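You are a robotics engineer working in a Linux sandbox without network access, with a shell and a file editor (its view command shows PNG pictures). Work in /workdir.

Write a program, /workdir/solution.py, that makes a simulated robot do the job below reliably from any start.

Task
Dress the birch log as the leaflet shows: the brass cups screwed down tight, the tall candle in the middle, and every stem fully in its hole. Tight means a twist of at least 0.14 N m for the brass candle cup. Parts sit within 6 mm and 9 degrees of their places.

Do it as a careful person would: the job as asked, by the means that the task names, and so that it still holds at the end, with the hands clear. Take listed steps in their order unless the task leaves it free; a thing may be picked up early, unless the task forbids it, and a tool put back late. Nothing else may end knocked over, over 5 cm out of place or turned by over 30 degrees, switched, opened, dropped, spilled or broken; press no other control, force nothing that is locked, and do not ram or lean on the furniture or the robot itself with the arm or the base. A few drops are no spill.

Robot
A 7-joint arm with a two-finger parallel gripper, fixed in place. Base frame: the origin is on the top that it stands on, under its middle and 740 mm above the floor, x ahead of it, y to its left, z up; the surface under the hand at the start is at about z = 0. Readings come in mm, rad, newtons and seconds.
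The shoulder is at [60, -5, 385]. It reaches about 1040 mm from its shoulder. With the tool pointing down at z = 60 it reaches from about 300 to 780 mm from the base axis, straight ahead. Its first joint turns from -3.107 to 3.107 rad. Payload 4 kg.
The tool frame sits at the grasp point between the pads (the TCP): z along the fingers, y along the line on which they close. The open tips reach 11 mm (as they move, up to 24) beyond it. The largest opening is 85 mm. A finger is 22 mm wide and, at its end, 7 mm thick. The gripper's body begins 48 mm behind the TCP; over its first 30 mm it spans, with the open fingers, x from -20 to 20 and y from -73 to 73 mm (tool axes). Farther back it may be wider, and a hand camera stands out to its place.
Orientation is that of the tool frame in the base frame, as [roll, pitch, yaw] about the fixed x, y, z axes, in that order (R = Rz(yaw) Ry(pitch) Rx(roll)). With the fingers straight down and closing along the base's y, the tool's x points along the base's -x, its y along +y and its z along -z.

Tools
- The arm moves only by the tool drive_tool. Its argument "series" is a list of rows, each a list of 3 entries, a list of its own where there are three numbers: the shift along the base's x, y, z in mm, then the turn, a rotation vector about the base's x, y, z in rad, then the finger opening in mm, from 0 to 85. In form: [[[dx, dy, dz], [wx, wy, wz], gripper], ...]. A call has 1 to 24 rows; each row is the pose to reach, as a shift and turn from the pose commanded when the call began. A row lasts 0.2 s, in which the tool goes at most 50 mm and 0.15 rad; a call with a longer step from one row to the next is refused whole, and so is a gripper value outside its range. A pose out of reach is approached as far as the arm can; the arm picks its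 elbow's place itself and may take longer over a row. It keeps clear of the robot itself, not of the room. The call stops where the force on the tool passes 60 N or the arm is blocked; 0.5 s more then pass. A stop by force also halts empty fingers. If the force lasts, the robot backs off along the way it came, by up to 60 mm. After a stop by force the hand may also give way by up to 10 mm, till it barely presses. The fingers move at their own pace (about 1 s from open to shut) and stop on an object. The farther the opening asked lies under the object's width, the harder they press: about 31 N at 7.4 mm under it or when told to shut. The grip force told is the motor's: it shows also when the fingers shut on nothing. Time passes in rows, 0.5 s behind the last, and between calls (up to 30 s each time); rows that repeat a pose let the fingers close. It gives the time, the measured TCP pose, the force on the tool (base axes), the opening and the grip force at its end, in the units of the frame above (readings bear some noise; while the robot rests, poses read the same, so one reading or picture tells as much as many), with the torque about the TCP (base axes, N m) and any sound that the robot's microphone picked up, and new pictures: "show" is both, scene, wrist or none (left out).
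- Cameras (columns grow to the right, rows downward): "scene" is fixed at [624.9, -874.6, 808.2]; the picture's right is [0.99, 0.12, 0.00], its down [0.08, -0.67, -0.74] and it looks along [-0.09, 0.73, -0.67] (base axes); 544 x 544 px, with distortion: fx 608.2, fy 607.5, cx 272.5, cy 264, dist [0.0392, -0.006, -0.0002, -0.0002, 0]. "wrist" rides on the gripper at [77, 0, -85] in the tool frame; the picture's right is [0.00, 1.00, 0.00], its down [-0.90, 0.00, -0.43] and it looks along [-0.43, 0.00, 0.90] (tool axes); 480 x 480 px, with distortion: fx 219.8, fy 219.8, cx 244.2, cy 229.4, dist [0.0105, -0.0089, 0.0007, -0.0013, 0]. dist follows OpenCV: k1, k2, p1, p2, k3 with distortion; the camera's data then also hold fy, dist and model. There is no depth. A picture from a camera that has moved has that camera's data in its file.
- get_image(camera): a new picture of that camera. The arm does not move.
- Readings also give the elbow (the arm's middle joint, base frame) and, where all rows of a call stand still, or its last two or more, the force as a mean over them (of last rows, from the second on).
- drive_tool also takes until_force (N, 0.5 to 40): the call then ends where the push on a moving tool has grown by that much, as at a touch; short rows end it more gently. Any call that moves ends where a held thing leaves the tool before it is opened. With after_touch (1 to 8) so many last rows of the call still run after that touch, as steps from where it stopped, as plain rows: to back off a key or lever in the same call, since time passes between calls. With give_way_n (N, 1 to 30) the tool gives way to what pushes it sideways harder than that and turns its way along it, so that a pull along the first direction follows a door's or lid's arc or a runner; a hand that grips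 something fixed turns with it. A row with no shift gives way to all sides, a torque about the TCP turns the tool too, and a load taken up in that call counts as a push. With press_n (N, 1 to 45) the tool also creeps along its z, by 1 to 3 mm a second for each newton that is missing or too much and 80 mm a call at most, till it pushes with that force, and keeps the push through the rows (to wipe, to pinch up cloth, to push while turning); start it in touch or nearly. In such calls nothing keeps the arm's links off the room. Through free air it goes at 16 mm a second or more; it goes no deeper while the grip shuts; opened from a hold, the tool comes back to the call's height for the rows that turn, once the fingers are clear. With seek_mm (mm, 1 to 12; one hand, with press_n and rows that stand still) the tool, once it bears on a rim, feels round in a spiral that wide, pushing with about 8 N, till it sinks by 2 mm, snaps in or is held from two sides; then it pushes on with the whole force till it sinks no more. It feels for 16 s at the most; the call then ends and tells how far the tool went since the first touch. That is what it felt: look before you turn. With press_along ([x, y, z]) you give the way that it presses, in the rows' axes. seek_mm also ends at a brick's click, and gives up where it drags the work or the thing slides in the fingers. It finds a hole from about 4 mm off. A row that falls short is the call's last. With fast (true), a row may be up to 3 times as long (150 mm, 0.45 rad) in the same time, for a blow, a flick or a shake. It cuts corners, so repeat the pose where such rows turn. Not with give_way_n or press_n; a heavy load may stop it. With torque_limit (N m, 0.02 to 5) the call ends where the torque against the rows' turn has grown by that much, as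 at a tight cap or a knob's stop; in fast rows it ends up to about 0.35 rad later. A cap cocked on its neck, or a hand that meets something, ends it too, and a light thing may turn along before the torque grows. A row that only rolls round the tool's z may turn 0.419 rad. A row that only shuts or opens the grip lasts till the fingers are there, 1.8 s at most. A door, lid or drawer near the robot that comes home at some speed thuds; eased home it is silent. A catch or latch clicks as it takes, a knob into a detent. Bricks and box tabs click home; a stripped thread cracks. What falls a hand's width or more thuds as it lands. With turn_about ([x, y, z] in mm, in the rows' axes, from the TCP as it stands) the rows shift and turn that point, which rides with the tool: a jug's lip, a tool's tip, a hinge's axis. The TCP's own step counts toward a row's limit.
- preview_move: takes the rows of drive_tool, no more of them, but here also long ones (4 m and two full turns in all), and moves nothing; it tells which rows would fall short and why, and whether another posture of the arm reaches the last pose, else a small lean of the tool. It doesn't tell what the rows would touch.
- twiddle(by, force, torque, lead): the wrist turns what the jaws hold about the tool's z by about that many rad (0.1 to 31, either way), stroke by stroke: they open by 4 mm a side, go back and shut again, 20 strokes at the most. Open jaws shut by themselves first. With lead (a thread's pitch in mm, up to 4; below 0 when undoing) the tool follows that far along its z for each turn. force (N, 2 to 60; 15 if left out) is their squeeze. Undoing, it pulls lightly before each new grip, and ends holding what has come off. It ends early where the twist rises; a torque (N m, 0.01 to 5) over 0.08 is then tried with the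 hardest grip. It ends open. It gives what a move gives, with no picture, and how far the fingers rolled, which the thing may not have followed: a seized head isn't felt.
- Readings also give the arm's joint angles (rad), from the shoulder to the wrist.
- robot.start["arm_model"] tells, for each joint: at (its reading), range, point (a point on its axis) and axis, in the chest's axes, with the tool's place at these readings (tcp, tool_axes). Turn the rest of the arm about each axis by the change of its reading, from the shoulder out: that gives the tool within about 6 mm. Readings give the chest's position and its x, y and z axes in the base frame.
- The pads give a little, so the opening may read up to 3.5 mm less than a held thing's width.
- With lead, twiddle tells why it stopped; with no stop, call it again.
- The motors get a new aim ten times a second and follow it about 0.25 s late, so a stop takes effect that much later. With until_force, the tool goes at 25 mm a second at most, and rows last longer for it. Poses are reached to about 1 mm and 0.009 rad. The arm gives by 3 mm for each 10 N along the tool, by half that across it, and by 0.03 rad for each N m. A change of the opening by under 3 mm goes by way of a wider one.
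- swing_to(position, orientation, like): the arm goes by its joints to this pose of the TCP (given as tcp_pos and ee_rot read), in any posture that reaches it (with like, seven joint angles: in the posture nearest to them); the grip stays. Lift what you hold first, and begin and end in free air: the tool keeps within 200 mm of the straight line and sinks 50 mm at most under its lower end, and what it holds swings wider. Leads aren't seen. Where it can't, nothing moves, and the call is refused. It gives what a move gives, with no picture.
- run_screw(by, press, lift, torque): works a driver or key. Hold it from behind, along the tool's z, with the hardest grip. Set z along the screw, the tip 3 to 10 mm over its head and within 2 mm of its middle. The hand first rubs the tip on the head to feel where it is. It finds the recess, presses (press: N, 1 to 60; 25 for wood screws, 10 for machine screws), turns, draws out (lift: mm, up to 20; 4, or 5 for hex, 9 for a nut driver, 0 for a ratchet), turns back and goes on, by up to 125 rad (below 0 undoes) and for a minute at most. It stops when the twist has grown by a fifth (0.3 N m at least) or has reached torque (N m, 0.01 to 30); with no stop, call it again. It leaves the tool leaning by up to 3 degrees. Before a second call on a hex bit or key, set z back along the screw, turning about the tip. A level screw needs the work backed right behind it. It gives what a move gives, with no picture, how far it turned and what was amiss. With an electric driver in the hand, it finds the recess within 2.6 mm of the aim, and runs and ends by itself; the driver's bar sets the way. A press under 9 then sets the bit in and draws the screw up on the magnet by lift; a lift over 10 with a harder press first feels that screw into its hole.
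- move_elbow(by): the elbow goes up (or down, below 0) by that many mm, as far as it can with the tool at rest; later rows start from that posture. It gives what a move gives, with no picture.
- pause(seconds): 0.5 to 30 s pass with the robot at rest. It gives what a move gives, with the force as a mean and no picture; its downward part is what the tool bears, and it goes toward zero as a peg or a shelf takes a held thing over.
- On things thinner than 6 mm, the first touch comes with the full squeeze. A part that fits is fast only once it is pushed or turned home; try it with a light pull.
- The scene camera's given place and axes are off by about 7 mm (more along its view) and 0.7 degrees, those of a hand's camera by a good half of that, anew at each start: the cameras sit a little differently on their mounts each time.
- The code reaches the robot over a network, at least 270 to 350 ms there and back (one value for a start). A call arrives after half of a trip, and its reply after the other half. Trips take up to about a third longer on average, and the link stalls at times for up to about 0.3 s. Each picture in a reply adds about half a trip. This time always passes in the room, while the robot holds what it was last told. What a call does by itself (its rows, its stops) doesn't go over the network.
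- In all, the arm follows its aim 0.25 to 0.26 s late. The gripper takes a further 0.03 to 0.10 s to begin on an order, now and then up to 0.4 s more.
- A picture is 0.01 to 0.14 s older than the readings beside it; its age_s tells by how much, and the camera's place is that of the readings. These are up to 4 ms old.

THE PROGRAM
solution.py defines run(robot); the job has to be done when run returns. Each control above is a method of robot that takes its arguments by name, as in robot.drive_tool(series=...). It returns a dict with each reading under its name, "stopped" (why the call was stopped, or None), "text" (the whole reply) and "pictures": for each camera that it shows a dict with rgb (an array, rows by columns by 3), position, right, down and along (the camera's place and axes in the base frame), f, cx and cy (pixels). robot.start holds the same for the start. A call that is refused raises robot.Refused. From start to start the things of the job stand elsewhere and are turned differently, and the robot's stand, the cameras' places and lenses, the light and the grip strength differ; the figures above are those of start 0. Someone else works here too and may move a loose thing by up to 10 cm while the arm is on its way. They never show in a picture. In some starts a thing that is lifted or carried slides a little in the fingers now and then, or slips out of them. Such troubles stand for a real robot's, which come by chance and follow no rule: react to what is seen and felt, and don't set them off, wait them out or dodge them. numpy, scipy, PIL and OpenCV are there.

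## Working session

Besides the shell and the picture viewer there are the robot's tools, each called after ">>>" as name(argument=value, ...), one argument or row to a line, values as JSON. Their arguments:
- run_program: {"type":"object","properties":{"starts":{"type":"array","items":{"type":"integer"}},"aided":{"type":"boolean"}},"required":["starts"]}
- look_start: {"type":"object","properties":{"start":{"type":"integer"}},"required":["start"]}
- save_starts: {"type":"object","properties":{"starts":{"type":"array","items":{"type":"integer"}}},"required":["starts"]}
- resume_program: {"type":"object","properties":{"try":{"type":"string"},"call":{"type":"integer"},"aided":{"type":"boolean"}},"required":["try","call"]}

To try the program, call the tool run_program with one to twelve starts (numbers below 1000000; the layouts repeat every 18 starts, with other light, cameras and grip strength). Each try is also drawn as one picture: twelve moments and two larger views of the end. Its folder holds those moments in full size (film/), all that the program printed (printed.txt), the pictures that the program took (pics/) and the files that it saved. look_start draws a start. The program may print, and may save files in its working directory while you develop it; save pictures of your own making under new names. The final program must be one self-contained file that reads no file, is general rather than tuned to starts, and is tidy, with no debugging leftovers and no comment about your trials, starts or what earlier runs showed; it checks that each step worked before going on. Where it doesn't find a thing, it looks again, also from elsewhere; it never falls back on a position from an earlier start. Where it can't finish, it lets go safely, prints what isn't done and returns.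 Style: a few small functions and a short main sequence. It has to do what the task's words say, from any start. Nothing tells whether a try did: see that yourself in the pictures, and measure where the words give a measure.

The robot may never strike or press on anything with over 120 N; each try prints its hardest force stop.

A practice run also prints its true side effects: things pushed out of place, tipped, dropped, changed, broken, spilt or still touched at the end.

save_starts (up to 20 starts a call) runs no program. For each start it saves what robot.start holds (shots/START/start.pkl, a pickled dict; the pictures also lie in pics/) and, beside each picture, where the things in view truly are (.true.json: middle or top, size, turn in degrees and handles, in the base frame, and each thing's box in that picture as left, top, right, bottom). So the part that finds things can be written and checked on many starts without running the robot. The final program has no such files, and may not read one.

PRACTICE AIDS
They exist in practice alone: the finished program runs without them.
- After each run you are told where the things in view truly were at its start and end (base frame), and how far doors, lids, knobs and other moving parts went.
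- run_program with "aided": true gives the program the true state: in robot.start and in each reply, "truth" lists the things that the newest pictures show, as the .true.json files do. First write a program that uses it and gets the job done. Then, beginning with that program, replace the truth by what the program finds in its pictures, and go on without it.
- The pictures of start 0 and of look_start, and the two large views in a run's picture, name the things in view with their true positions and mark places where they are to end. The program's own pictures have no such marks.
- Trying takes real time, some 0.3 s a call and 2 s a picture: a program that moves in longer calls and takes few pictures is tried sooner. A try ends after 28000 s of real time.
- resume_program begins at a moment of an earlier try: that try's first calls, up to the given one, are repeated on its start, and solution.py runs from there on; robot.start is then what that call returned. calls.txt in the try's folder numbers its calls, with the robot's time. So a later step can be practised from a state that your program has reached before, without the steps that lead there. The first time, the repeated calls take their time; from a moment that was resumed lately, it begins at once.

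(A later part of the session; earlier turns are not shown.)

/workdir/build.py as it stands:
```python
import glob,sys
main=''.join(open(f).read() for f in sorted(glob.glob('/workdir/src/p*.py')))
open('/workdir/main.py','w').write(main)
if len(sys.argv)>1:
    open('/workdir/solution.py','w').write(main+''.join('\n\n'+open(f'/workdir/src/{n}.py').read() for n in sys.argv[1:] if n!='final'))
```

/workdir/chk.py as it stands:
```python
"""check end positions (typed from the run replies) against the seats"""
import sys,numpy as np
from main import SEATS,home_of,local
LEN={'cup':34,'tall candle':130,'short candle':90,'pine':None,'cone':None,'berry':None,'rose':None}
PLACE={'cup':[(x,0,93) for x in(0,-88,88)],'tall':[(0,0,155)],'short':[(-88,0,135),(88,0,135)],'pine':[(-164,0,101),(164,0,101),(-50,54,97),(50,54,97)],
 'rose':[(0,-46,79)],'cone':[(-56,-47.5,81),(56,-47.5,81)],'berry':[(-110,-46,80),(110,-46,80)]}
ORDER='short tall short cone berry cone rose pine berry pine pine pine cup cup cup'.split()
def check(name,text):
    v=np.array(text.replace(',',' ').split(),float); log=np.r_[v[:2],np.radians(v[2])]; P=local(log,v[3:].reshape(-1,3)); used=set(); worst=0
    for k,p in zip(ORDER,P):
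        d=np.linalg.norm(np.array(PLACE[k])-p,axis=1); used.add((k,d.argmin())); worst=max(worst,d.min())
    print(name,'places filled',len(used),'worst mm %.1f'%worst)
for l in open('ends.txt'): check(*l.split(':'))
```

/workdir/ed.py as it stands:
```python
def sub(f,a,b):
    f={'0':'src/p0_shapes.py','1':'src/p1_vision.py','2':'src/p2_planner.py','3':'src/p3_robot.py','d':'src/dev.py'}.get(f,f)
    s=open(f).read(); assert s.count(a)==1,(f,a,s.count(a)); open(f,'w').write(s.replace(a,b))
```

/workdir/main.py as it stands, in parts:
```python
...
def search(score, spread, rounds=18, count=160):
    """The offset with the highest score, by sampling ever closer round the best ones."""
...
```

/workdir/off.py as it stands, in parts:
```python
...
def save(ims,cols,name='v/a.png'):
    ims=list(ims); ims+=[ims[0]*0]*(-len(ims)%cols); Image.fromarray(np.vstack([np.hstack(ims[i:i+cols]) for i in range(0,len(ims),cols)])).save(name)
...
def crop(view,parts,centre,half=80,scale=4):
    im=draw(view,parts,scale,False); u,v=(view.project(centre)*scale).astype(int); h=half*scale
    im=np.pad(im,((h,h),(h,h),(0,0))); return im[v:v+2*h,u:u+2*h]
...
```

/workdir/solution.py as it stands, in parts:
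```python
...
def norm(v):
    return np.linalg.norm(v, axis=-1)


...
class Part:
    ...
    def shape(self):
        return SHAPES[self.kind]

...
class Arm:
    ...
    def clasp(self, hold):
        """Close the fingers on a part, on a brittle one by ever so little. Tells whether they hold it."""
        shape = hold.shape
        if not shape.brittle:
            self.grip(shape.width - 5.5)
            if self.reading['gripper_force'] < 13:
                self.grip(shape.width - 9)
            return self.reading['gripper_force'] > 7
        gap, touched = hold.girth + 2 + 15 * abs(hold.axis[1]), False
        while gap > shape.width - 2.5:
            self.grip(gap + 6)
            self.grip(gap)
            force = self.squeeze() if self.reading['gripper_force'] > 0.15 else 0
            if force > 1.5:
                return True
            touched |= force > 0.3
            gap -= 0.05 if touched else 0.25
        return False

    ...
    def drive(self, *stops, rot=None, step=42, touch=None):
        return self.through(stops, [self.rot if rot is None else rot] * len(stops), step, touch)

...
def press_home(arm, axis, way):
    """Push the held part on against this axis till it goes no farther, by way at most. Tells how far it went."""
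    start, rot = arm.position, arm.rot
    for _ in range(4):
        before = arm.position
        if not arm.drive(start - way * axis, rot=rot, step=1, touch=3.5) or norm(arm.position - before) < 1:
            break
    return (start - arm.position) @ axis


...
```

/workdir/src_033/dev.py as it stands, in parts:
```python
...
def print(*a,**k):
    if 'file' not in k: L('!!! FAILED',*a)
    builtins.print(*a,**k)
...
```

```bash
cd /workdir && awk '$2>1300 && $2<1500' runs/033_start225/calls.txt | tr '\n' ';'; echo; awk '$2>1700 && $2<1860' runs/033_start225/calls.txt | tr '\n' ';'; echo; ls runs/033_start225/film; grep -c swing runs/033_*/calls.txt; grep swing runs/033_start225/calls.txt; cat runs/033_start225/pics/100_wrist.json | head -40; ls runs/033_start225/pics | tail -3
```

```text
515 1300.7 s drive_tool;516 1304.7 s drive_tool;517 1305.1 s get_image;518 1307.1 s drive_tool;519 1309.0 s drive_tool;520 1309.3 s get_image;521 1311.1 s drive_tool;522 1312.7 s drive_tool;523 1316.5 s drive_tool;524 1319.9 s drive_tool;525 1322.8 s drive_tool;526 1324.2 s drive_tool;527 1325.7 s drive_tool;528 1327.8 s drive_tool;529 1329.0 s drive_tool;530 1330.5 s drive_tool;531 1331.6 s drive_tool;532 1333.8 s drive_tool;533 1334.1 s get_image;534 1336.2 s drive_tool;535 1336.6 s get_image;536 1338.2 s drive_tool;537 1338.5 s get_image;538 1343.9 s drive_tool;539 1346.6 s move_elbow;540 1347.6 s drive_tool;541 1349.1 s drive_tool;542 1349.5 s get_image;543 1351.6 s drive_tool;544 1352.0 s get_image;545 1353.6 s drive_tool;546 1354.0 s get_image;547 1356.9 s drive_tool;548 1358.1 s drive_tool;549 1359.7 s drive_tool;550 1361.0 s drive_tool;551 1361.4 s get_image;552 1363.2 s drive_tool;553 1363.5 s get_image;554 1365.1 s drive_tool;555 1365.4 s get_image;556 1367.2 s drive_tool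;557 1372.5 s drive_tool;558 1373.7 s drive_tool;559 1375.3 s drive_tool;560 1376.8 s drive_tool;561 1378.2 s drive_tool;562 1379.7 s drive_tool;563 1381.2 s drive_tool;564 1382.6 s drive_tool;565 1384.0 s drive_tool;566 1385.4 s drive_tool;567 1386.8 s drive_tool;568 1388.2 s drive_tool;569 1389.5 s pause;570 1390.8 s pause;571 1392.1 s pause;572 1393.7 s drive_tool;573 1395.1 s drive_tool;574 1396.5 s drive_tool;575 1397.9 s drive_tool;576 1399.4 s drive_tool;577 1400.9 s drive_tool;578 1402.3 s drive_tool;579 1403.8 s drive_tool;580 1405.2 s drive_tool;581 1406.6 s drive_tool;582 1408.0 s drive_tool;583 1409.5 s drive_tool;584 1410.8 s drive_tool;585 1412.2 s drive_tool;586 1413.6 s pause;587 1414.9 s pause;588 1416.2 s pause;589 1417.7 s drive_tool;590 1420.3 s drive_tool;591 1424.4 s drive_tool;592 1424.7 s get_image;593 1427.9 s drive_tool;594 1429.9 s drive_tool;595 1430.2 s get_image;596 1432.2 s drive_tool;597 1433.8 s drive_tool;598 1434.9 s drive_tool;599 1438.8 s drive_tool;600 1442.4 s drive_tool;601 1445.1 s drive_tool;602 1446.5 s pause;603 1447.8 s pause;604 1449.1 s pause;605 1450.9 s drive_tool;606 1452.8 s drive_tool;607 1457.4 s drive_tool;608 1462.2 s drive_tool;609 1462.6 s get_image;610 1465.0 s drive_tool;611 1465.3 s get_image;612 1468.0 s drive_tool;613 1468.4 s get_image;614 1471.5 s drive_tool;615 1471.8 s get_image;616 1474.4 s drive_tool;617 1474.8 s get_image;618 1478.7 s drive_tool;619 1479.0 s get_image;620 1481.3 s drive_tool;621 1481.6 s get_image;622 1484.8 s drive_tool;623 1485.2 s get_image;624 1487.7 s drive_tool;625 1488.0 s get_image;626 1490.4 s drive_tool;627 1490.8 s get_image;628 1493.2 s drive_tool;629 1493.6 s get_image;630 1496.0 s drive_tool;631 1496.3 s get_image;632 1499.0 s drive_tool;633 1499.3 s get_image;
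726 1701.0 s drive_tool;727 1702.5 s drive_tool;728 1703.9 s drive_tool;729 1705.3 s drive_tool;730 1706.8 s drive_tool;731 1708.2 s drive_tool;732 1709.7 s drive_tool;733 1711.0 s pause;734 1712.3 s pause;735 1713.7 s pause;736 1715.1 s drive_tool;737 1716.5 s drive_tool;738 1717.9 s drive_tool;739 1719.4 s drive_tool;740 1720.8 s drive_tool;741 1722.3 s drive_tool;742 1724.2 s drive_tool;743 1725.7 s drive_tool;744 1727.3 s drive_tool;745 1728.8 s drive_tool;746 1730.2 s drive_tool;747 1731.6 s drive_tool;748 1733.0 s pause;749 1734.3 s pause;750 1735.7 s pause;751 1737.2 s drive_tool;752 1738.7 s drive_tool;753 1740.1 s pause;754 1741.5 s pause;755 1742.8 s pause;756 1744.3 s drive_tool;757 1745.7 s drive_tool;758 1747.2 s drive_tool;759 1748.7 s drive_tool;760 1750.0 s pause;761 1751.3 s pause;762 1752.6 s pause;763 1754.1 s drive_tool;764 1755.5 s drive_tool;765 1756.8 s drive_tool;766 1758.2 s drive_tool;767 1759.7 s drive_tool;768 1761.1 s drive_tool;769 1762.4 s pause;770 1763.8 s pause;771 1765.1 s pause;772 1766.6 s drive_tool;773 1768.0 s drive_tool;774 1769.3 s pause;775 1770.7 s pause;776 1772.0 s pause;777 1773.4 s drive_tool;778 1774.8 s drive_tool;779 1776.3 s drive_tool;780 1777.7 s drive_tool;781 1779.1 s pause;782 1780.5 s pause;783 1781.8 s pause;784 1783.3 s drive_tool;785 1785.9 s drive_tool;786 1789.3 s drive_tool;787 1789.7 s get_image;788 1794.2 s drive_tool;789 1796.8 s drive_tool;790 1797.1 s get_image;791 1799.0 s drive_tool;792 1800.6 s drive_tool;793 1804.6 s drive_tool;794 1808.1 s drive_tool;795 1811.3 s drive_tool;796 1812.8 s drive_tool;797 1815.0 s drive_tool;798 1816.3 s drive_tool;799 1818.5 s drive_tool;800 1819.7 s drive_tool;801 1821.2 s drive_tool;802 1821.5 s get_image;803 1823.5 s drive_tool;804 1823.8 s get_image;805 1825.4 s drive_tool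;806 1825.7 s get_image;807 1841.7 s drive_tool;808 1842.7 s drive_tool;809 1844.1 s drive_tool;810 1844.5 s get_image;811 1846.8 s drive_tool;812 1847.1 s get_image;813 1848.7 s drive_tool;814 1849.1 s get_image;815 1852.5 s drive_tool;816 1857.6 s drive_tool;817 1858.0 s get_image;
00_0s.png
01_37s.png
02_116s.png
03_225s.png
04_423s.png
05_621s.png
06_960s.png
07_1311s.png
08_1617s.png
09_1889s.png
10_2338s.png
11_2671s.png
runs/033_start208/calls.txt:0
runs/033_start209/calls.txt:0
runs/033_start210/calls.txt:0
runs/033_start225/calls.txt:0
996_wrist.png
998_wrist.json
998_wrist.pngcat: runs/033_start225/pics/100_wrist.json: No such file or directory
```

View /workdir/runs/033_start225/film.png

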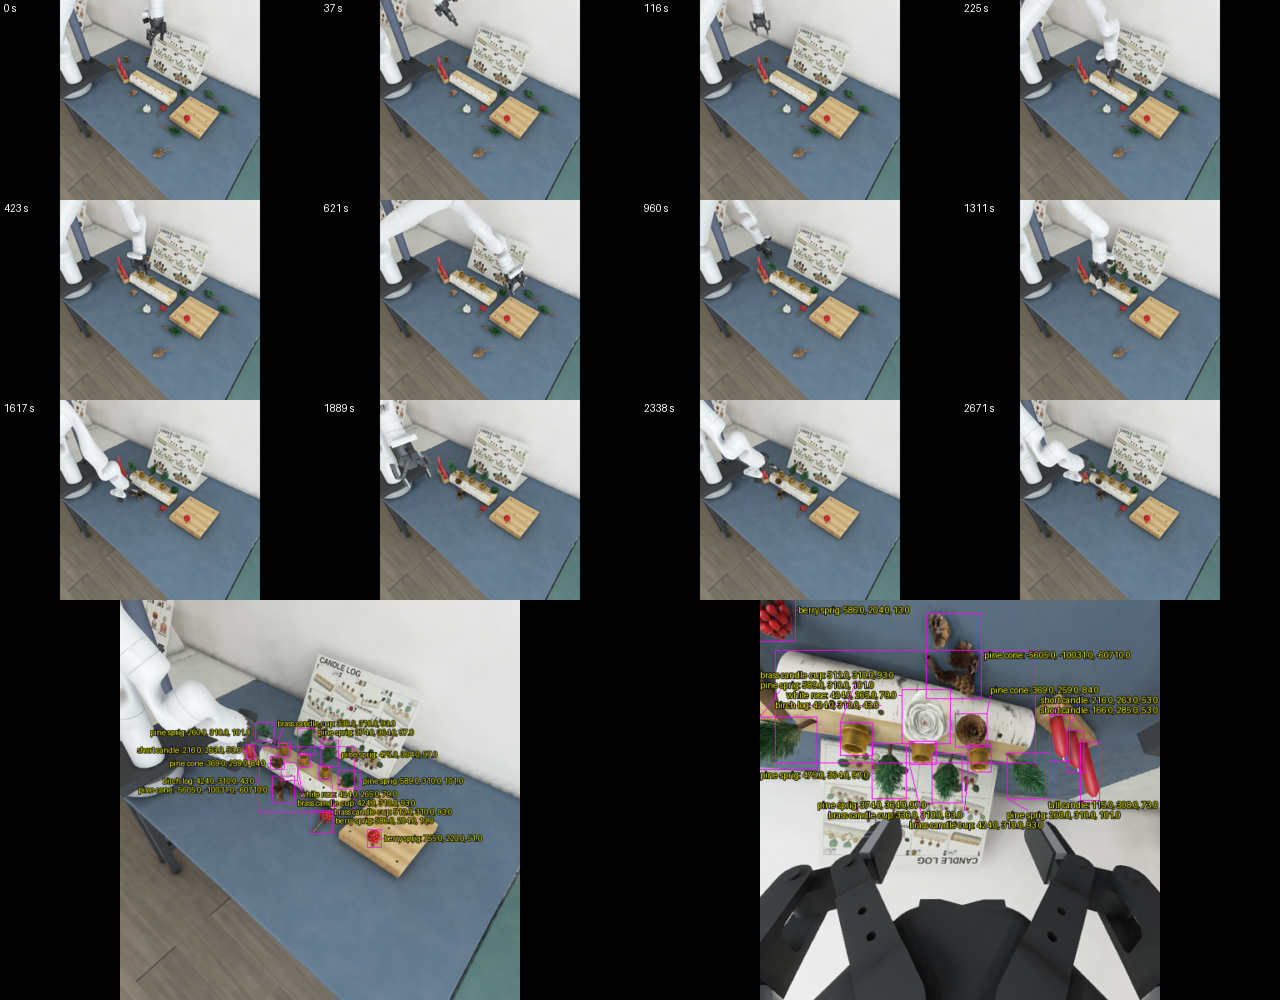

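```bash
cd /workdir; python3 - <<'EOF'
import glob,re
for f in sorted(glob.glob('runs/02[4-6]*/log.txt'))+['runs/032_start207/log.txt']:
    on=False; s=''
    for l in open(f):
        if 'choose_grip' in l: on='cone' in l
        if not on: continue
        if 'clasp' in l: s=f[5:17]+' F'+l.split('F')[-1].strip()
        elif 'advance' in l: s+=' adv'+l.split()[-1]
        elif 'drive_tool stop' in l:
            m=re.search(r'row (\d+).* F (\[.*?\]) z ([\d.]+) gap ([\d.]+)',l)
            if m: s+=' r%s|%.1f|z%s'%(m[1],sum(x*x for x in eval(m[2]))**.5,m[3])
        elif 'press_home' in l: s+=' PH '+l.split('press_home')[1].strip()
        elif 'seated cone' in l: print(s,l[l.find('out ['):].split(' tilt')[0] if 'TRUE' in l else ''); on=False
EOF
grep -n "HOLE_DEPTH" src/p0_shapes.py | head -2; grep -n "'cone'" src/p0_shapes.py | head -3
python3 -c "
from PIL import Image
ims=[Image.open('runs/033_start225/pics/%s_wrist.png'%n).crop((100,150,380,430)).resize((560,560)) for n in ('592','595')]
o=Image.new('RGB',(1120,560)); [o.paste(i,(560*k,0)) for k,i in enumerate(ims)]; o.save('v225.png')"
```

```text
024_start105 F1.8 adv7.6 r10|0.6|z103.1 r4|1.6|z102.2 PH 26.1 of 26.4 out [-1.4,-0.7,1.3]
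024_start105 F1.7 adv8.5 PH 24.4 of 25.5 out [-0.7,0.4,0.5]
024_start109 F2.7 adv8.8 r12|1.0|z101.5 r4|0.8|z100.8 r4|0.5|z100.0 PH 23.9 of 25.2 out [-0.2,0.7,-0.0]
024_start109 F2.1 adv8.9 r9|1.0|z102.2 r5|1.4|z101.5 r5|1.6|z100.9 PH 21.2 of 25.1 out [-0.4,0.5,0.3]
024_start112 F1.8 adv9.4 r9|1.6|z103.3 PH 23.3 of 24.6 out [-0.7,-0.2,0.5]
024_start112 F1.5 adv9.5 r8|0.4|z102.9 PH 23.5 of 24.5 out [-0.9,0.7,0.8]
024_start116 F1.5 adv9.9 PH 23.2 of 24.1 out [-0.5,0.5,0.3]
024_start118 F2.3 adv8.6 r11|0.9|z104.8 r5|1.1|z101.8 r4|0.9|z101.5 r3|0.2|z101.7 PH 23.9 of 25.4 out [-0.8,-0.7,0.6]
024_start118 F2.1 adv7.4 r9|0.2|z101.5 r5|0.8|z100.1 r4|1.1|z99.3 PH 25.1 of 26.6 out [-0.9,-1.0,0.8]
024_start124 F1.7 adv10.9 r24|0.7|z101.5 PH 21.9 of 23.1 out [-0.7,0.3,0.6]
024_start124 F1.5 r10|0.3|z122.4 adv1.3 r10|0.6|z123.1 adv1.6 adv9.6 PH 24.0 of 24.4 out [-0.6,0.2,0.4]
024_start47/ F2.5 adv8.5 r5|1.2|z100.1 r5|0.8|z98.5 r9|2.1|z95.3 PH 22.3 of 25.5 out [-1.2,-0.1,1.0]
024_start47/ F2.8 adv7.0 r10|0.7|z106.1 r4|1.1|z105.4 r5|0.9|z104.3 PH 25.2 of 27.0 out [-1.5,0.0,1.4]
025_start100 F2.2 adv8.5 r11|0.8|z99.9 r5|0.7|z97.6 PH 24.0 of 25.5 out [-1.1,0.7,0.9]
026_start113 F1.8 adv7.8 r9|1.4|z101.8 PH 24.3 of 26.2 out [-1.0,0.7,0.9]
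026_start113 F2.1 r10|0.3|z119.3 adv0.8 r10|0.5|z118.3 adv1.3 adv8.5 r9|3.0|z97.9 r6|0.6|z95.9 r3|1.4|z95.0 PH 24.7 of 25.5 out [-1.5,1.1,1.3]
026_start115 F2.1 adv8.4 r10|0.6|z98.8 r6|1.6|z96.0 r3|2.1|z95.5 PH 24.5 of 25.6 out [-0.6,-0.0,0.4]
026_start115 F1.6 adv10.0 PH 23.2 of 24.0 out [-0.6,-0.8,0.4]
026_start116 F1.9 adv8.5 PH 26.0 of 25.5 out [-0.3,0.0,0.2]
026_start116 F1.7 adv8.6 PH 23.8 of 25.4 out [-1.2,0.7,1.0]
026_start125 F3.2 adv9.6 r10|0.8|z97.5 PH 22.8 of 24.4 out [-1.8,0.1,1.6]
026_start125 F2.4 adv9.0 PH 23.8 of 25.0 out [-1.6,1.3,1.5]
032_start207 F2.4 adv9.1 r9|0.9|z102.7 r5|0.5|z102.1 r5|0.4|z101.0 r3|1.1|z100.4 PH 22.8 of 24.9 out [-0.7,-0.3,0.5]
95:HOLE_DEPTH, STUD_TOP, CUP_SEAT, SOCKET_DEPTH = 28, 85, 76, 20
155:    return HOLE_DEPTH if seat.shape.stem else STUD_TOP - CUP_SEAT if seat.kind == 'cup' else SOCKET_DEPTH
88:    'cone': Shape('brown', [(42, 9.5), (48.5, 15), (57, 17), (70, 15.4), (84, 9), (91, 2)],
148:       [('rose', 0), ('cone', -56), ('cone', 56), ('berry', -110), ('berry', 110)]]Traceback (most recent call last):
  File "<string>", line 3, in <module>
    ims=[Image.open('runs/033_start225/pics/%s_wrist.png'%n).crop((100,150,380,430)).resize((560,560)) for n in ('592','595')]
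         ~~~~~~~~~~^^^^^^^^^^^^^^^^^^^^^^^^^^^^^^^^^^^^^^^^^
    fp = builtins.open(filename, "rb")
FileNotFoundError: [Errno 2] No such file or directory: 'runs/033_start225/pics/595_wrist.png'
```

View /workdir/v225.png

```text
The path /workdir/v225.png does not exist. Please provide a valid path.
```

```bash
cd /workdir && python3 - <<'EOF'
from ed import sub
sub('3','''            if force > 1.5:
                return True
            touched |= force > 0.3
            gap -= 0.05 if touched else 0.25
''','''            if 1.5 < force < 3:
                return True
            touched |= force > 0.3
            gap += 0.15 if force >= 3 else -0.05 if touched else -0.25
''')
sub('3','''    start, rot = arm.position, arm.rot
    for _ in range(4):
        before = arm.position
        if not arm.drive(start - way * axis, rot=rot, step=1, touch=3.5) or norm(arm.position - before) < 1:
''','''    start, rot = arm.position, arm.rot
    step, force = (0.5, 2.5) if arm.hold.shape.brittle else (1, 3.5)
    for _ in range(4):
        before = arm.position
        if not arm.drive(start - way * axis, rot=rot, step=step, touch=force) or norm(arm.position - before) < 1:
''')
EOF
python3 build.py final && python3 -c "import solution" && diff final_033.py solution.py; cp solution.py final_034.py; md5sum solution.py
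cat >> ends.txt <<'EOF'
208: 445 -4 -42, 379 56 135, 445 -3 155, 510 -63 135, 454 -76 81, 495 -111 80, 372 -1 81, 414 -37 79, 566 -115 101, 333 37 80, 444 70 97, 518 3 97, 323 107 101, 510 -63 93, 445 -4 93, 380 56 93
209: 327 -79 46, 387 -16 135, 327 -79 155, 266 -143 135, 322 -152 81, 284 -190 80, 399 -71 81, 359 -110 79, 322 -6 97, 436 -31 80, 213 -198 101, 253 -78 97, 440 40 101, 266 -143 93, 327 -79 93, 387 -15 93
210: 399 252 -2, 311 255 135, 399 253 155, 487 249 135, 342 207 81, 508 203 80, 454 203 81, 398 207 79, 563 247 101, 288 210 80, 351 308 97, 451 305 97, 235 258 101, 399 252 93, 487 249 93, 311 255 93
EOF
python3 chk.py | tail -3
```

```text
1041c1041
<             if force > 1.5:
---
>             if 1.5 < force < 3:
1044c1044
<             gap -= 0.05 if touched else 0.25
---
>             gap += 0.15 if force >= 3 else -0.05 if touched else -0.25
1390a1391
>     step, force = (0.5, 2.5) if arm.hold.shape.brittle else (1, 3.5)
1393c1394
<         if not arm.drive(start - way * axis, rot=rot, step=1, touch=3.5) or norm(arm.position - before) < 1:
---
>         if not arm.drive(start - way * axis, rot=rot, step=step, touch=force) or norm(arm.position - before) < 1:
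8acd5816bfeda1b4e10baaaa93d0ea18  solution.py
208 places filled 15 worst mm 1.7
209 places filled 15 worst mm 1.4
210 places filled 15 worst mm 1.1
```

>>> run_program(
  starts=[211,212,213,214,215,216],
)

```text
start 211: the program ran to its end; ended at 2210 s after 1052 calls; force stops 0; side effects: none; picture: runs/034_start211/film.png
truly, at the start (base frame, mm): birch log middle [325.0, 162.0, 43.0], turned -25.0 degrees; short candle middle [145.0, 394.0, 53.0], turned -46.0 degrees; tall candle middle [107.0, 434.0, 73.0], turned -46.0 degrees; short candle middle [184.0, 355.0, 53.0], turned -46.0 degrees; pine cone middle [677.0, -3.0, 22.0], turned 153.0 degrees; berry sprig middle [256.0, -31.0, 14.0], turned 17.0 degrees; pine cone middle [742.0, -55.0, 22.0], turned -82.0 degrees; white rose middle [424.0, -112.0, 51.0], turned -33.0 degrees; pine sprig middle [211.0, -133.0, 24.0], turned 9.0 degrees; berry sprig middle [334.0, -256.0, 14.0], turned -34.0 degrees; pine sprig middle [435.0, -304.0, 24.0], turned -170.0 degrees; pine sprig middle [606.0, 30.0, 29.0], turned 133.0 degrees; pine sprig middle [620.0, -138.0, 55.0], turned 176.0 degrees; brass candle cup middle [185.0, 72.0, 17.0], turned 39.0 degrees; brass candle cup middle [199.0, 472.0, 17.0], turned 137.0 degrees; brass candle cup middle [83.0, 329.0, 17.0], turned -141.0 degrees
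truly, at the end (base frame, mm): birch log middle [325.0, 162.0, 43.0], turned -25.0 degrees; short candle middle [245.0, 199.0, 135.0], turned 67.0 degrees; tall candle middle [325.0, 162.0, 155.0], turned -105.0 degrees; short candle middle [405.0, 125.0, 135.0], turned -91.0 degrees; pine cone middle [356.0, 95.0, 81.0], turned -43.0 degrees; berry sprig middle [405.0, 74.0, 80.0], turned -56.0 degrees; pine cone middle [254.0, 143.0, 81.0], turned 18.0 degrees; white rose middle [306.0, 121.0, 79.0], turned -36.0 degrees; pine sprig middle [474.0, 92.0, 101.0], turned 63.0 degrees; berry sprig middle [206.0, 167.0, 80.0], turned -6.0 degrees; pine sprig middle [303.0, 232.0, 97.0], turned -177.0 degrees; pine sprig middle [393.0, 190.0, 97.0], turned -178.0 degrees; pine sprig middle [176.0, 232.0, 101.0], turned -150.0 degrees; brass candle cup middle [405.0, 124.0, 93.0], turned -69.0 degrees; brass candle cup middle [325.0, 162.0, 93.0], turned 90.0 degrees; brass candle cup middle [245.0, 199.0, 93.0], turned -89.0 degrees
The log is dressed.

start 212: the program ran to its end; ended at 2625 s after 1316 calls; force stops 0; side effects: none; picture: runs/034_start212/film.png
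truly, at the start (base frame, mm): birch log middle [436.0, 49.0, 43.0], turned -45.0 degrees; short candle middle [222.0, 256.0, 53.0], turned -45.0 degrees; tall candle middle [183.0, 295.0, 73.0], turned -45.0 degrees; short candle middle [261.0, 218.0, 53.0], turned -45.0 degrees; pine cone middle [469.0, -412.0, 22.0], turned -50.0 degrees; berry sprig middle [760.0, -27.0, 14.0], turned -61.0 degrees; pine cone middle [405.0, -100.0, 22.0], turned 112.0 degrees; white rose middle [372.0, -259.0, 15.0], turned -67.0 degrees; pine sprig middle [500.0, -141.0, 27.0], turned 40.0 degrees; berry sprig middle [427.0, -311.0, 13.0], turned 91.0 degrees; pine sprig middle [823.0, -190.0, 24.0], turned -57.0 degrees; pine sprig middle [489.0, -480.0, 24.0], turned -44.0 degrees; pine sprig middle [766.0, -387.0, 24.0], turned 149.0 degrees; brass candle cup middle [298.0, -169.0, 17.0], turned 126.0 degrees; brass candle cup middle [143.0, 137.0, 17.0], turned -12.0 degrees; brass candle cup middle [295.0, 2.0, 17.0], turned 159.0 degrees
truly, at the end (base frame, mm): birch log middle [435.0, 48.0, 43.0], turned -45.0 degrees; short candle middle [373.0, 111.0, 135.0], turned -76.0 degrees; tall candle middle [435.0, 49.0, 155.0], turned -104.0 degrees; short candle middle [497.0, -14.0, 135.0], turned -125.0 degrees; pine cone middle [362.0, 54.0, 81.0], turned -157.0 degrees; berry sprig middle [325.0, 94.0, 80.0], turned -9.0 degrees; pine cone middle [442.0, -25.0, 81.0], turned -129.0 degrees; white rose middle [403.0, 16.0, 79.0], turned -171.0 degrees; pine sprig middle [509.0, 51.0, 97.0], turned -102.0 degrees; berry sprig middle [481.0, -62.0, 80.0], turned -77.0 degrees; pine sprig middle [319.0, 164.0, 101.0], turned -132.0 degrees; pine sprig middle [552.0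, -68.0, 101.0], turned 59.0 degrees; pine sprig middle [438.0, 122.0, 97.0], turned 168.0 degrees; brass candle cup middle [435.0, 48.0, 93.0], turned 110.0 degrees; brass candle cup middle [497.0, -14.0, 93.0], turned -109.0 degrees; brass candle cup middle [373.0, 110.0, 93.0], turned -171.0 degrees
939 s: the pine does not go into its place.
The log is dressed.

start 213: the program ran to its end; ended at 2753 s after 1312 calls; force stops 0; side effects: none; picture: runs/034_start213/film.png
truly, at the start (base frame, mm): birch log middle [317.0, 135.0, 43.0], turned -46.0 degrees; short candle middle [70.0, 346.0, 53.0], turned -73.0 degrees; tall candle middle [54.0, 398.0, 73.0], turned -73.0 degrees; short candle middle [86.0, 293.0, 53.0], turned -73.0 degrees; pine cone middle [455.0, -317.0, 22.0], turned -94.0 degrees; berry sprig middle [667.0, -292.0, 13.0], turned -171.0 degrees; pine cone middle [731.0, 17.0, 22.0], turned 96.0 degrees; white rose middle [531.0, 92.0, 15.0], turned -99.0 degrees; pine sprig middle [533.0, -110.0, 70.0], turned -45.0 degrees; berry sprig middle [521.0, -221.0, 55.0], turned -41.0 degrees; pine sprig middle [271.0, -121.0, 24.0], turned -158.0 degrees; pine sprig middle [728.0, -166.0, 24.0], turned -35.0 degrees; pine sprig middle [610.0, 39.0, 24.0], turned 102.0 degrees; brass candle cup middle [151.0, -36.0, 17.0], turned 103.0 degrees; brass candle cup middle [195.0, 464.0, 17.0], turned -50.0 degrees; brass candle cup middle [406.0, 193.0, 17.0], turned 14.0 degrees
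truly, at the end (base frame, mm): birch log middle [316.0, 135.0, 43.0], turned -45.0 degrees; short candle middle [255.0, 198.0, 135.0], turned 154.0 degrees; tall candle middle [317.0, 135.0, 155.0], turned -157.0 degrees; short candle middle [378.0, 73.0, 135.0], turned -134.0 degrees; pine cone middle [243.0, 142.0, 81.0], turned -28.0 degrees; berry sprig middle [207.0, 181.0, 80.0], turned -14.0 degrees; pine cone middle [322.0, 62.0, 81.0], turned -163.0 degrees; white rose middle [284.0, 103.0, 79.0], turned 50.0 degrees; pine sprig middle [201.0, 252.0, 101.0], turned -102.0 degrees; berry sprig middle [361.0, 25.0, 80.0], turned 74.0 degrees; pine sprig middle [390.0, 138.0, 97.0], turned 149.0 degrees; pine sprig middle [432.0, 18.0, 101.0], turned 18.0 degrees; pine sprig middle [320.0, 209.0, 97.0], turned 167.0 degrees; brass candle cup middle [378.0, 72.0, 93.0], turned 11.0 degrees; brass candle cup middle [316.0, 135.0, 93.0], turned -148.0 degrees; brass candle cup middle [255.0, 198.0, 93.0], turned -77.0 degrees
921 s: the pine does not go into its place.
1183 s: the pine does not go into its place.
The log is dressed.

start 214: the program ran to its end; ended at 2502 s after 1213 calls; force stops 0; side effects: none; picture: runs/034_start214/film.png
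truly, at the start (base frame, mm): birch log middle [454.0, 131.0, 43.0], turned 93.0 degrees; short candle middle [63.0, 395.0, 53.0], turned 22.0 degrees; tall candle middle [12.0, 374.0, 73.0], turned 22.0 degrees; short candle middle [114.0, 415.0, 53.0], turned 22.0 degrees; pine cone middle [557.0, 401.0, 22.0], turned 166.0 degrees; berry sprig middle [598.0, 523.0, 34.0], turned 145.0 degrees; pine cone middle [727.0, 205.0, 48.0], turned 82.0 degrees; white rose middle [905.0, 316.0, 15.0], turned 142.0 degrees; pine sprig middle [705.0, 299.0, 70.0], turned 0.0 degrees; berry sprig middle [674.0, 99.0, 14.0], turned 46.0 degrees; pine sprig middle [380.0, 363.0, 24.0], turned 27.0 degrees; pine sprig middle [481.0, 423.0, 24.0], turned 117.0 degrees; pine sprig middle [778.0, 461.0, 24.0], turned 86.0 degrees; brass candle cup middle [274.0, 383.0, 17.0], turned -63.0 degrees; brass candle cup middle [13.0, 257.0, 17.0], turned 136.0 degrees; brass candle cup middle [274.0, 153.0, 17.0], turned -34.0 degrees
truly, at the end (base frame, mm): birch log middle [454.0, 131.0, 43.0], turned 93.0 degrees; short candle middle [450.0, 219.0, 135.0], turned -62.0 degrees; tall candle middle [454.0, 131.0, 155.0], turned -85.0 degrees; short candle middle [458.0, 43.0, 135.0], turned -56.0 degrees; pine cone middle [498.0, 189.0, 81.0], turned 48.0 degrees; berry sprig middle [495.0, 243.0, 80.0], turned 62.0 degrees; pine cone middle [503.0, 77.0, 81.0], turned 57.0 degrees; white rose middle [501.0, 133.0, 81.0], turned 56.0 degrees; pine sprig middle [461.0, -33.0, 101.0], turned -41.0 degrees; berry sprig middle [504.0, 23.0, 80.0], turned 147.0 degrees; pine sprig middle [446.0, 295.0, 101.0], turned -180.0 degrees; pine sprig middle [402.0, 79.0, 97.0], turned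 -101.0 degrees; pine sprig middle [398.0, 179.0, 97.0], turned 157.0 degrees; brass candle cup middle [454.0, 131.0, 93.0], turned -93.0 degrees; brass candle cup middle [450.0, 219.0, 93.0], turned 119.0 degrees; brass candle cup middle [458.0, 43.0, 93.0], turned 176.0 degrees
1871 s: there is no good way to grip the berry.
The log is dressed.

start 215: the program ran to its end; ended at 3419 s after 1738 calls; force stops 0; side effects: none; picture: runs/034_start215/film.png
truly, at the start (base frame, mm): birch log middle [449.0, -11.0, 43.0], turned -45.0 degrees; short candle middle [283.0, 210.0, 53.0], turned -49.0 degrees; tall candle middle [247.0, 251.0, 73.0], turned -49.0 degrees; short candle middle [319.0, 168.0, 53.0], turned -49.0 degrees; pine cone middle [422.0, -149.0, 22.0], turned -62.0 degrees; berry sprig middle [644.0, -33.0, 13.0], turned -92.0 degrees; pine cone middle [517.0, -400.0, 22.0], turned 104.0 degrees; white rose middle [788.0, -366.0, 39.0], turned 40.0 degrees; pine sprig middle [611.0, -304.0, 69.0], turned 148.0 degrees; berry sprig middle [751.0, -87.0, 14.0], turned 114.0 degrees; pine sprig middle [471.0, -230.0, 24.0], turned -47.0 degrees; pine sprig middle [853.0, -344.0, 24.0], turned 41.0 degrees; pine sprig middle [911.0, -148.0, 24.0], turned -64.0 degrees; brass candle cup middle [364.0, -115.0, 17.0], turned 65.0 degrees; brass candle cup middle [346.0, 305.0, 17.0], turned 30.0 degrees; brass candle cup middle [144.0, 338.0, 17.0], turned -119.0 degrees
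truly, at the end (base frame, mm): birch log middle [449.0, -10.0, 43.0], turned -45.0 degrees; short candle middle [387.0, 53.0, 135.0], turned -98.0 degrees; tall candle middle [449.0, -10.0, 155.0], turned -103.0 degrees; short candle middle [511.0, -72.0, 135.0], turned -97.0 degrees; pine cone middle [376.0, -4.0, 81.0], turned 39.0 degrees; berry sprig middle [339.0, 36.0, 80.0], turned -11.0 degrees; pine cone middle [455.0, -83.0, 81.0], turned -76.0 degrees; white rose middle [416.0, -42.0, 79.0], turned 104.0 degrees; pine sprig middle [333.0, 107.0, 101.0], turned -121.0 degrees; berry sprig middle [494.0, -120.0, 80.0], turned -79.0 degrees; pine sprig middle [452.0, 63.0, 97.0], turned 140.0 degrees; pine sprig middle [522.0, -7.0, 97.0], turned 99.0 degrees; pine sprig middle [565.0, -127.0, 101.0], turned 42.0 degrees; brass candle cup middle [511.0, -73.0, 93.0], turned -54.0 degrees; brass candle cup middle [449.0, -10.0, 93.0], turned -12.0 degrees; brass candle cup middle [387.0, 52.0, 93.0], turned 87.0 degrees
1320 s: the cone has slid in the fingers.
1811 s: the cone does not go into its place.
2711 s: the berry does not go into its place.
The log is dressed.

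start 216: the program ran to its end; ended at 2641 s after 1296 calls; force stops 0; side effects: none; picture: runs/034_start216/film.png
truly, at the start (base frame, mm): birch log middle [411.0, 23.0, 43.0], turned -45.0 degrees; short candle middle [311.0, 278.0, 53.0], turned -27.0 degrees; tall candle middle [262.0, 303.0, 73.0], turned -27.0 degrees; short candle middle [360.0, 252.0, 53.0], turned -27.0 degrees; pine cone middle [389.0, -121.0, 22.0], turned -133.0 degrees; berry sprig middle [617.0, -411.0, 13.0], turned -66.0 degrees; pine cone middle [588.0, -46.0, 22.0], turned 168.0 degrees; white rose middle [785.0, -402.0, 15.0], turned -65.0 degrees; pine sprig middle [523.0, -332.0, 24.0], turned 110.0 degrees; berry sprig middle [563.0, 38.0, 13.0], turned -86.0 degrees; pine sprig middle [646.0, -48.0, 29.0], turned -167.0 degrees; pine sprig middle [265.0, -197.0, 24.0], turned -41.0 degrees; pine sprig middle [788.0, -148.0, 24.0], turned 61.0 degrees; brass candle cup middle [322.0, -73.0, 17.0], turned 141.0 degrees; brass candle cup middle [168.0, 257.0, 17.0], turned -88.0 degrees; brass candle cup middle [227.0, 377.0, 17.0], turned -111.0 degrees
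truly, at the end (base frame, mm): birch log middle [410.0, 23.0, 43.0], turned -45.0 degrees; short candle middle [473.0, -38.0, 135.0], turned -82.0 degrees; tall candle middle [410.0, 22.0, 155.0], turned -76.0 degrees; short candle middle [347.0, 85.0, 135.0], turned -43.0 degrees; pine cone middle [417.0, -50.0, 81.0], turned -141.0 degrees; berry sprig middle [300.0, 68.0, 80.0], turned -123.0 degrees; pine cone middle [337.0, 29.0, 81.0], turned -28.0 degrees; white rose middle [378.0, -9.0, 79.0], turned -161.0 degrees; pine sprig middle [293.0, 139.0, 101.0], turned -132.0 degrees; berry sprig middle [456.0, -87.0, 80.0], turned -57.0 degrees; pine sprig middle [484.0, 26.0, 97.0], turned 175.0 degrees; pine sprig middle [527.0, -93.0, 101.0], turned 43.0 degrees; pine sprig middle [413.0, 97.0, 97.0], turned 96.0 degrees; brass candle cup middle [473.0, -39.0, 93.0], turned 165.0 degrees; brass candle cup middle [348.0, 85.0, 93.0], turned -109.0 degrees; brass candle cup middle [410.0, 23.0, 93.0], turned -174.0 degrees
1019 s: the pine does not go into its place.
The log is dressed.
```

```bash
cd /workdir && cat >> ends.txt <<'EOF'
211: 325 162 -25, 245 199 135, 325 162 155, 405 125 135, 356 95 81, 405 74 80, 254 143 81, 306 121 79, 474 92 101, 206 167 80, 303 232 97, 393 190 97, 176 232 101, 405 124 93, 325 162 93, 245 199 93
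212: 435 48 -45, 373 111 135, 435 49 155, 497 -14 135, 362 54 81, 325 94 80, 442 -25 81, 403 16 79, 509 51 97, 481 -62 80, 319 164 101, 552 -68 101, 438 122 97, 435 48 93, 497 -14 93, 373 110 93
213: 316 135 -45, 255 198 135, 317 135 155, 378 73 135, 243 142 81, 207 181 80, 322 62 81, 284 103 79, 201 252 101, 361 25 80, 390 138 97, 432 18 101, 320 209 97, 378 72 93, 316 135 93, 255 198 93
214: 454 131 93, 450 219 135, 454 131 155, 458 43 135, 498 189 81, 495 243 80, 503 77 81, 501 133 81, 461 -33 101, 504 23 80, 446 295 101, 402 79 97, 398 179 97, 454 131 93, 450 219 93, 458 43 93
215: 449 -10 -45, 387 53 135, 449 -10 155, 511 -72 135, 376 -4 81, 339 36 80, 455 -83 81, 416 -42 79, 333 107 101, 494 -120 80, 452 63 97, 522 -7 97, 565 -127 101, 511 -73 93, 449 -10 93, 387 52 93
216: 410 23 -45, 473 -38 135, 410 22 155, 347 85 135, 417 -50 81, 300 68 80, 337 29 81, 378 -9 79, 293 139 101, 456 -87 80, 484 26 97, 527 -93 101, 413 97 97, 473 -39 93, 348 85 93, 410 23 93
EOF
python3 chk.py | tail -9; md5sum solution.py final_034.py runs/034_start211/solution.py; grep -n "open(\|pickle\|truth\|import " solution.py; grep -n "print(" solution.py
```

```text
208 places filled 15 worst mm 1.7
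209 places filled 15 worst mm 1.4
210 places filled 15 worst mm 1.1
211 places filled 15 worst mm 0.8
212 places filled 15 worst mm 1.0
213 places filled 15 worst mm 1.5
214 places filled 15 worst mm 2.3
215 places filled 15 worst mm 1.0
216 places filled 15 worst mm 1.4
8acd5816bfeda1b4e10baaaa93d0ea18  solution.py
8acd5816bfeda1b4e10baaaa93d0ea18  final_034.py
8acd5816bfeda1b4e10baaaa93d0ea18  runs/034_start211/solution.py
2:from contextlib import suppress
3:from dataclasses import dataclass
4:from itertools import product
6:import cv2
7:import numpy as np
8:from scipy import ndimage
9:from scipy.optimize import least_squares
10:from scipy.spatial.transform import Rotation
1516:            print(f'{arm.reading["t"]:.0f} s: {trouble}.')
1524:    print('The job is not finished.')
1527:            print(f'Not done: the {seat.kind} at {seat.tip[0]:.0f} mm from the middle of the log.')
1539:        print('The log is dressed.')
```

View /workdir/runs/034_start214/film.png

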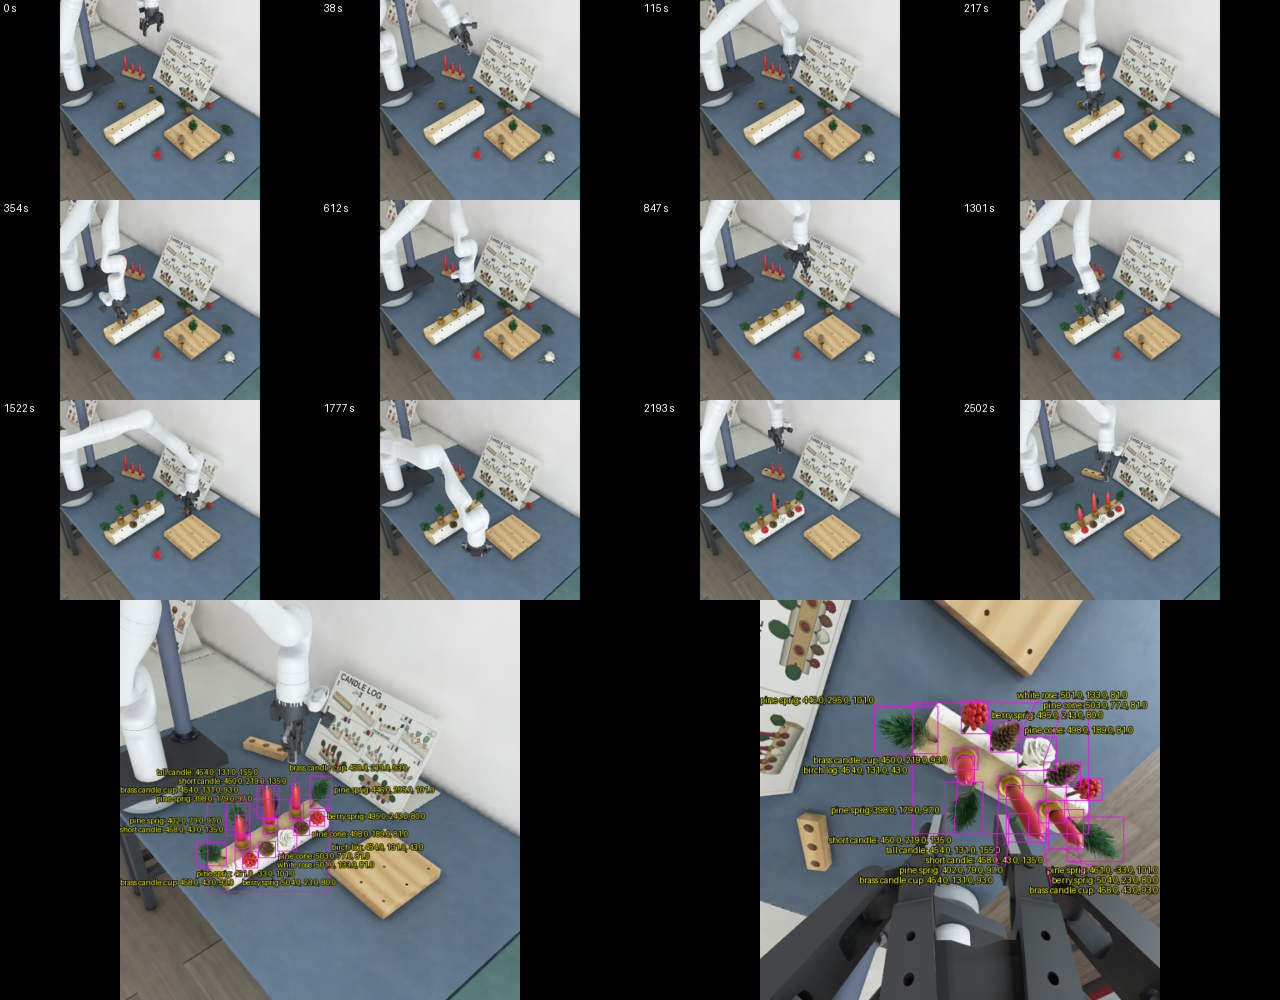

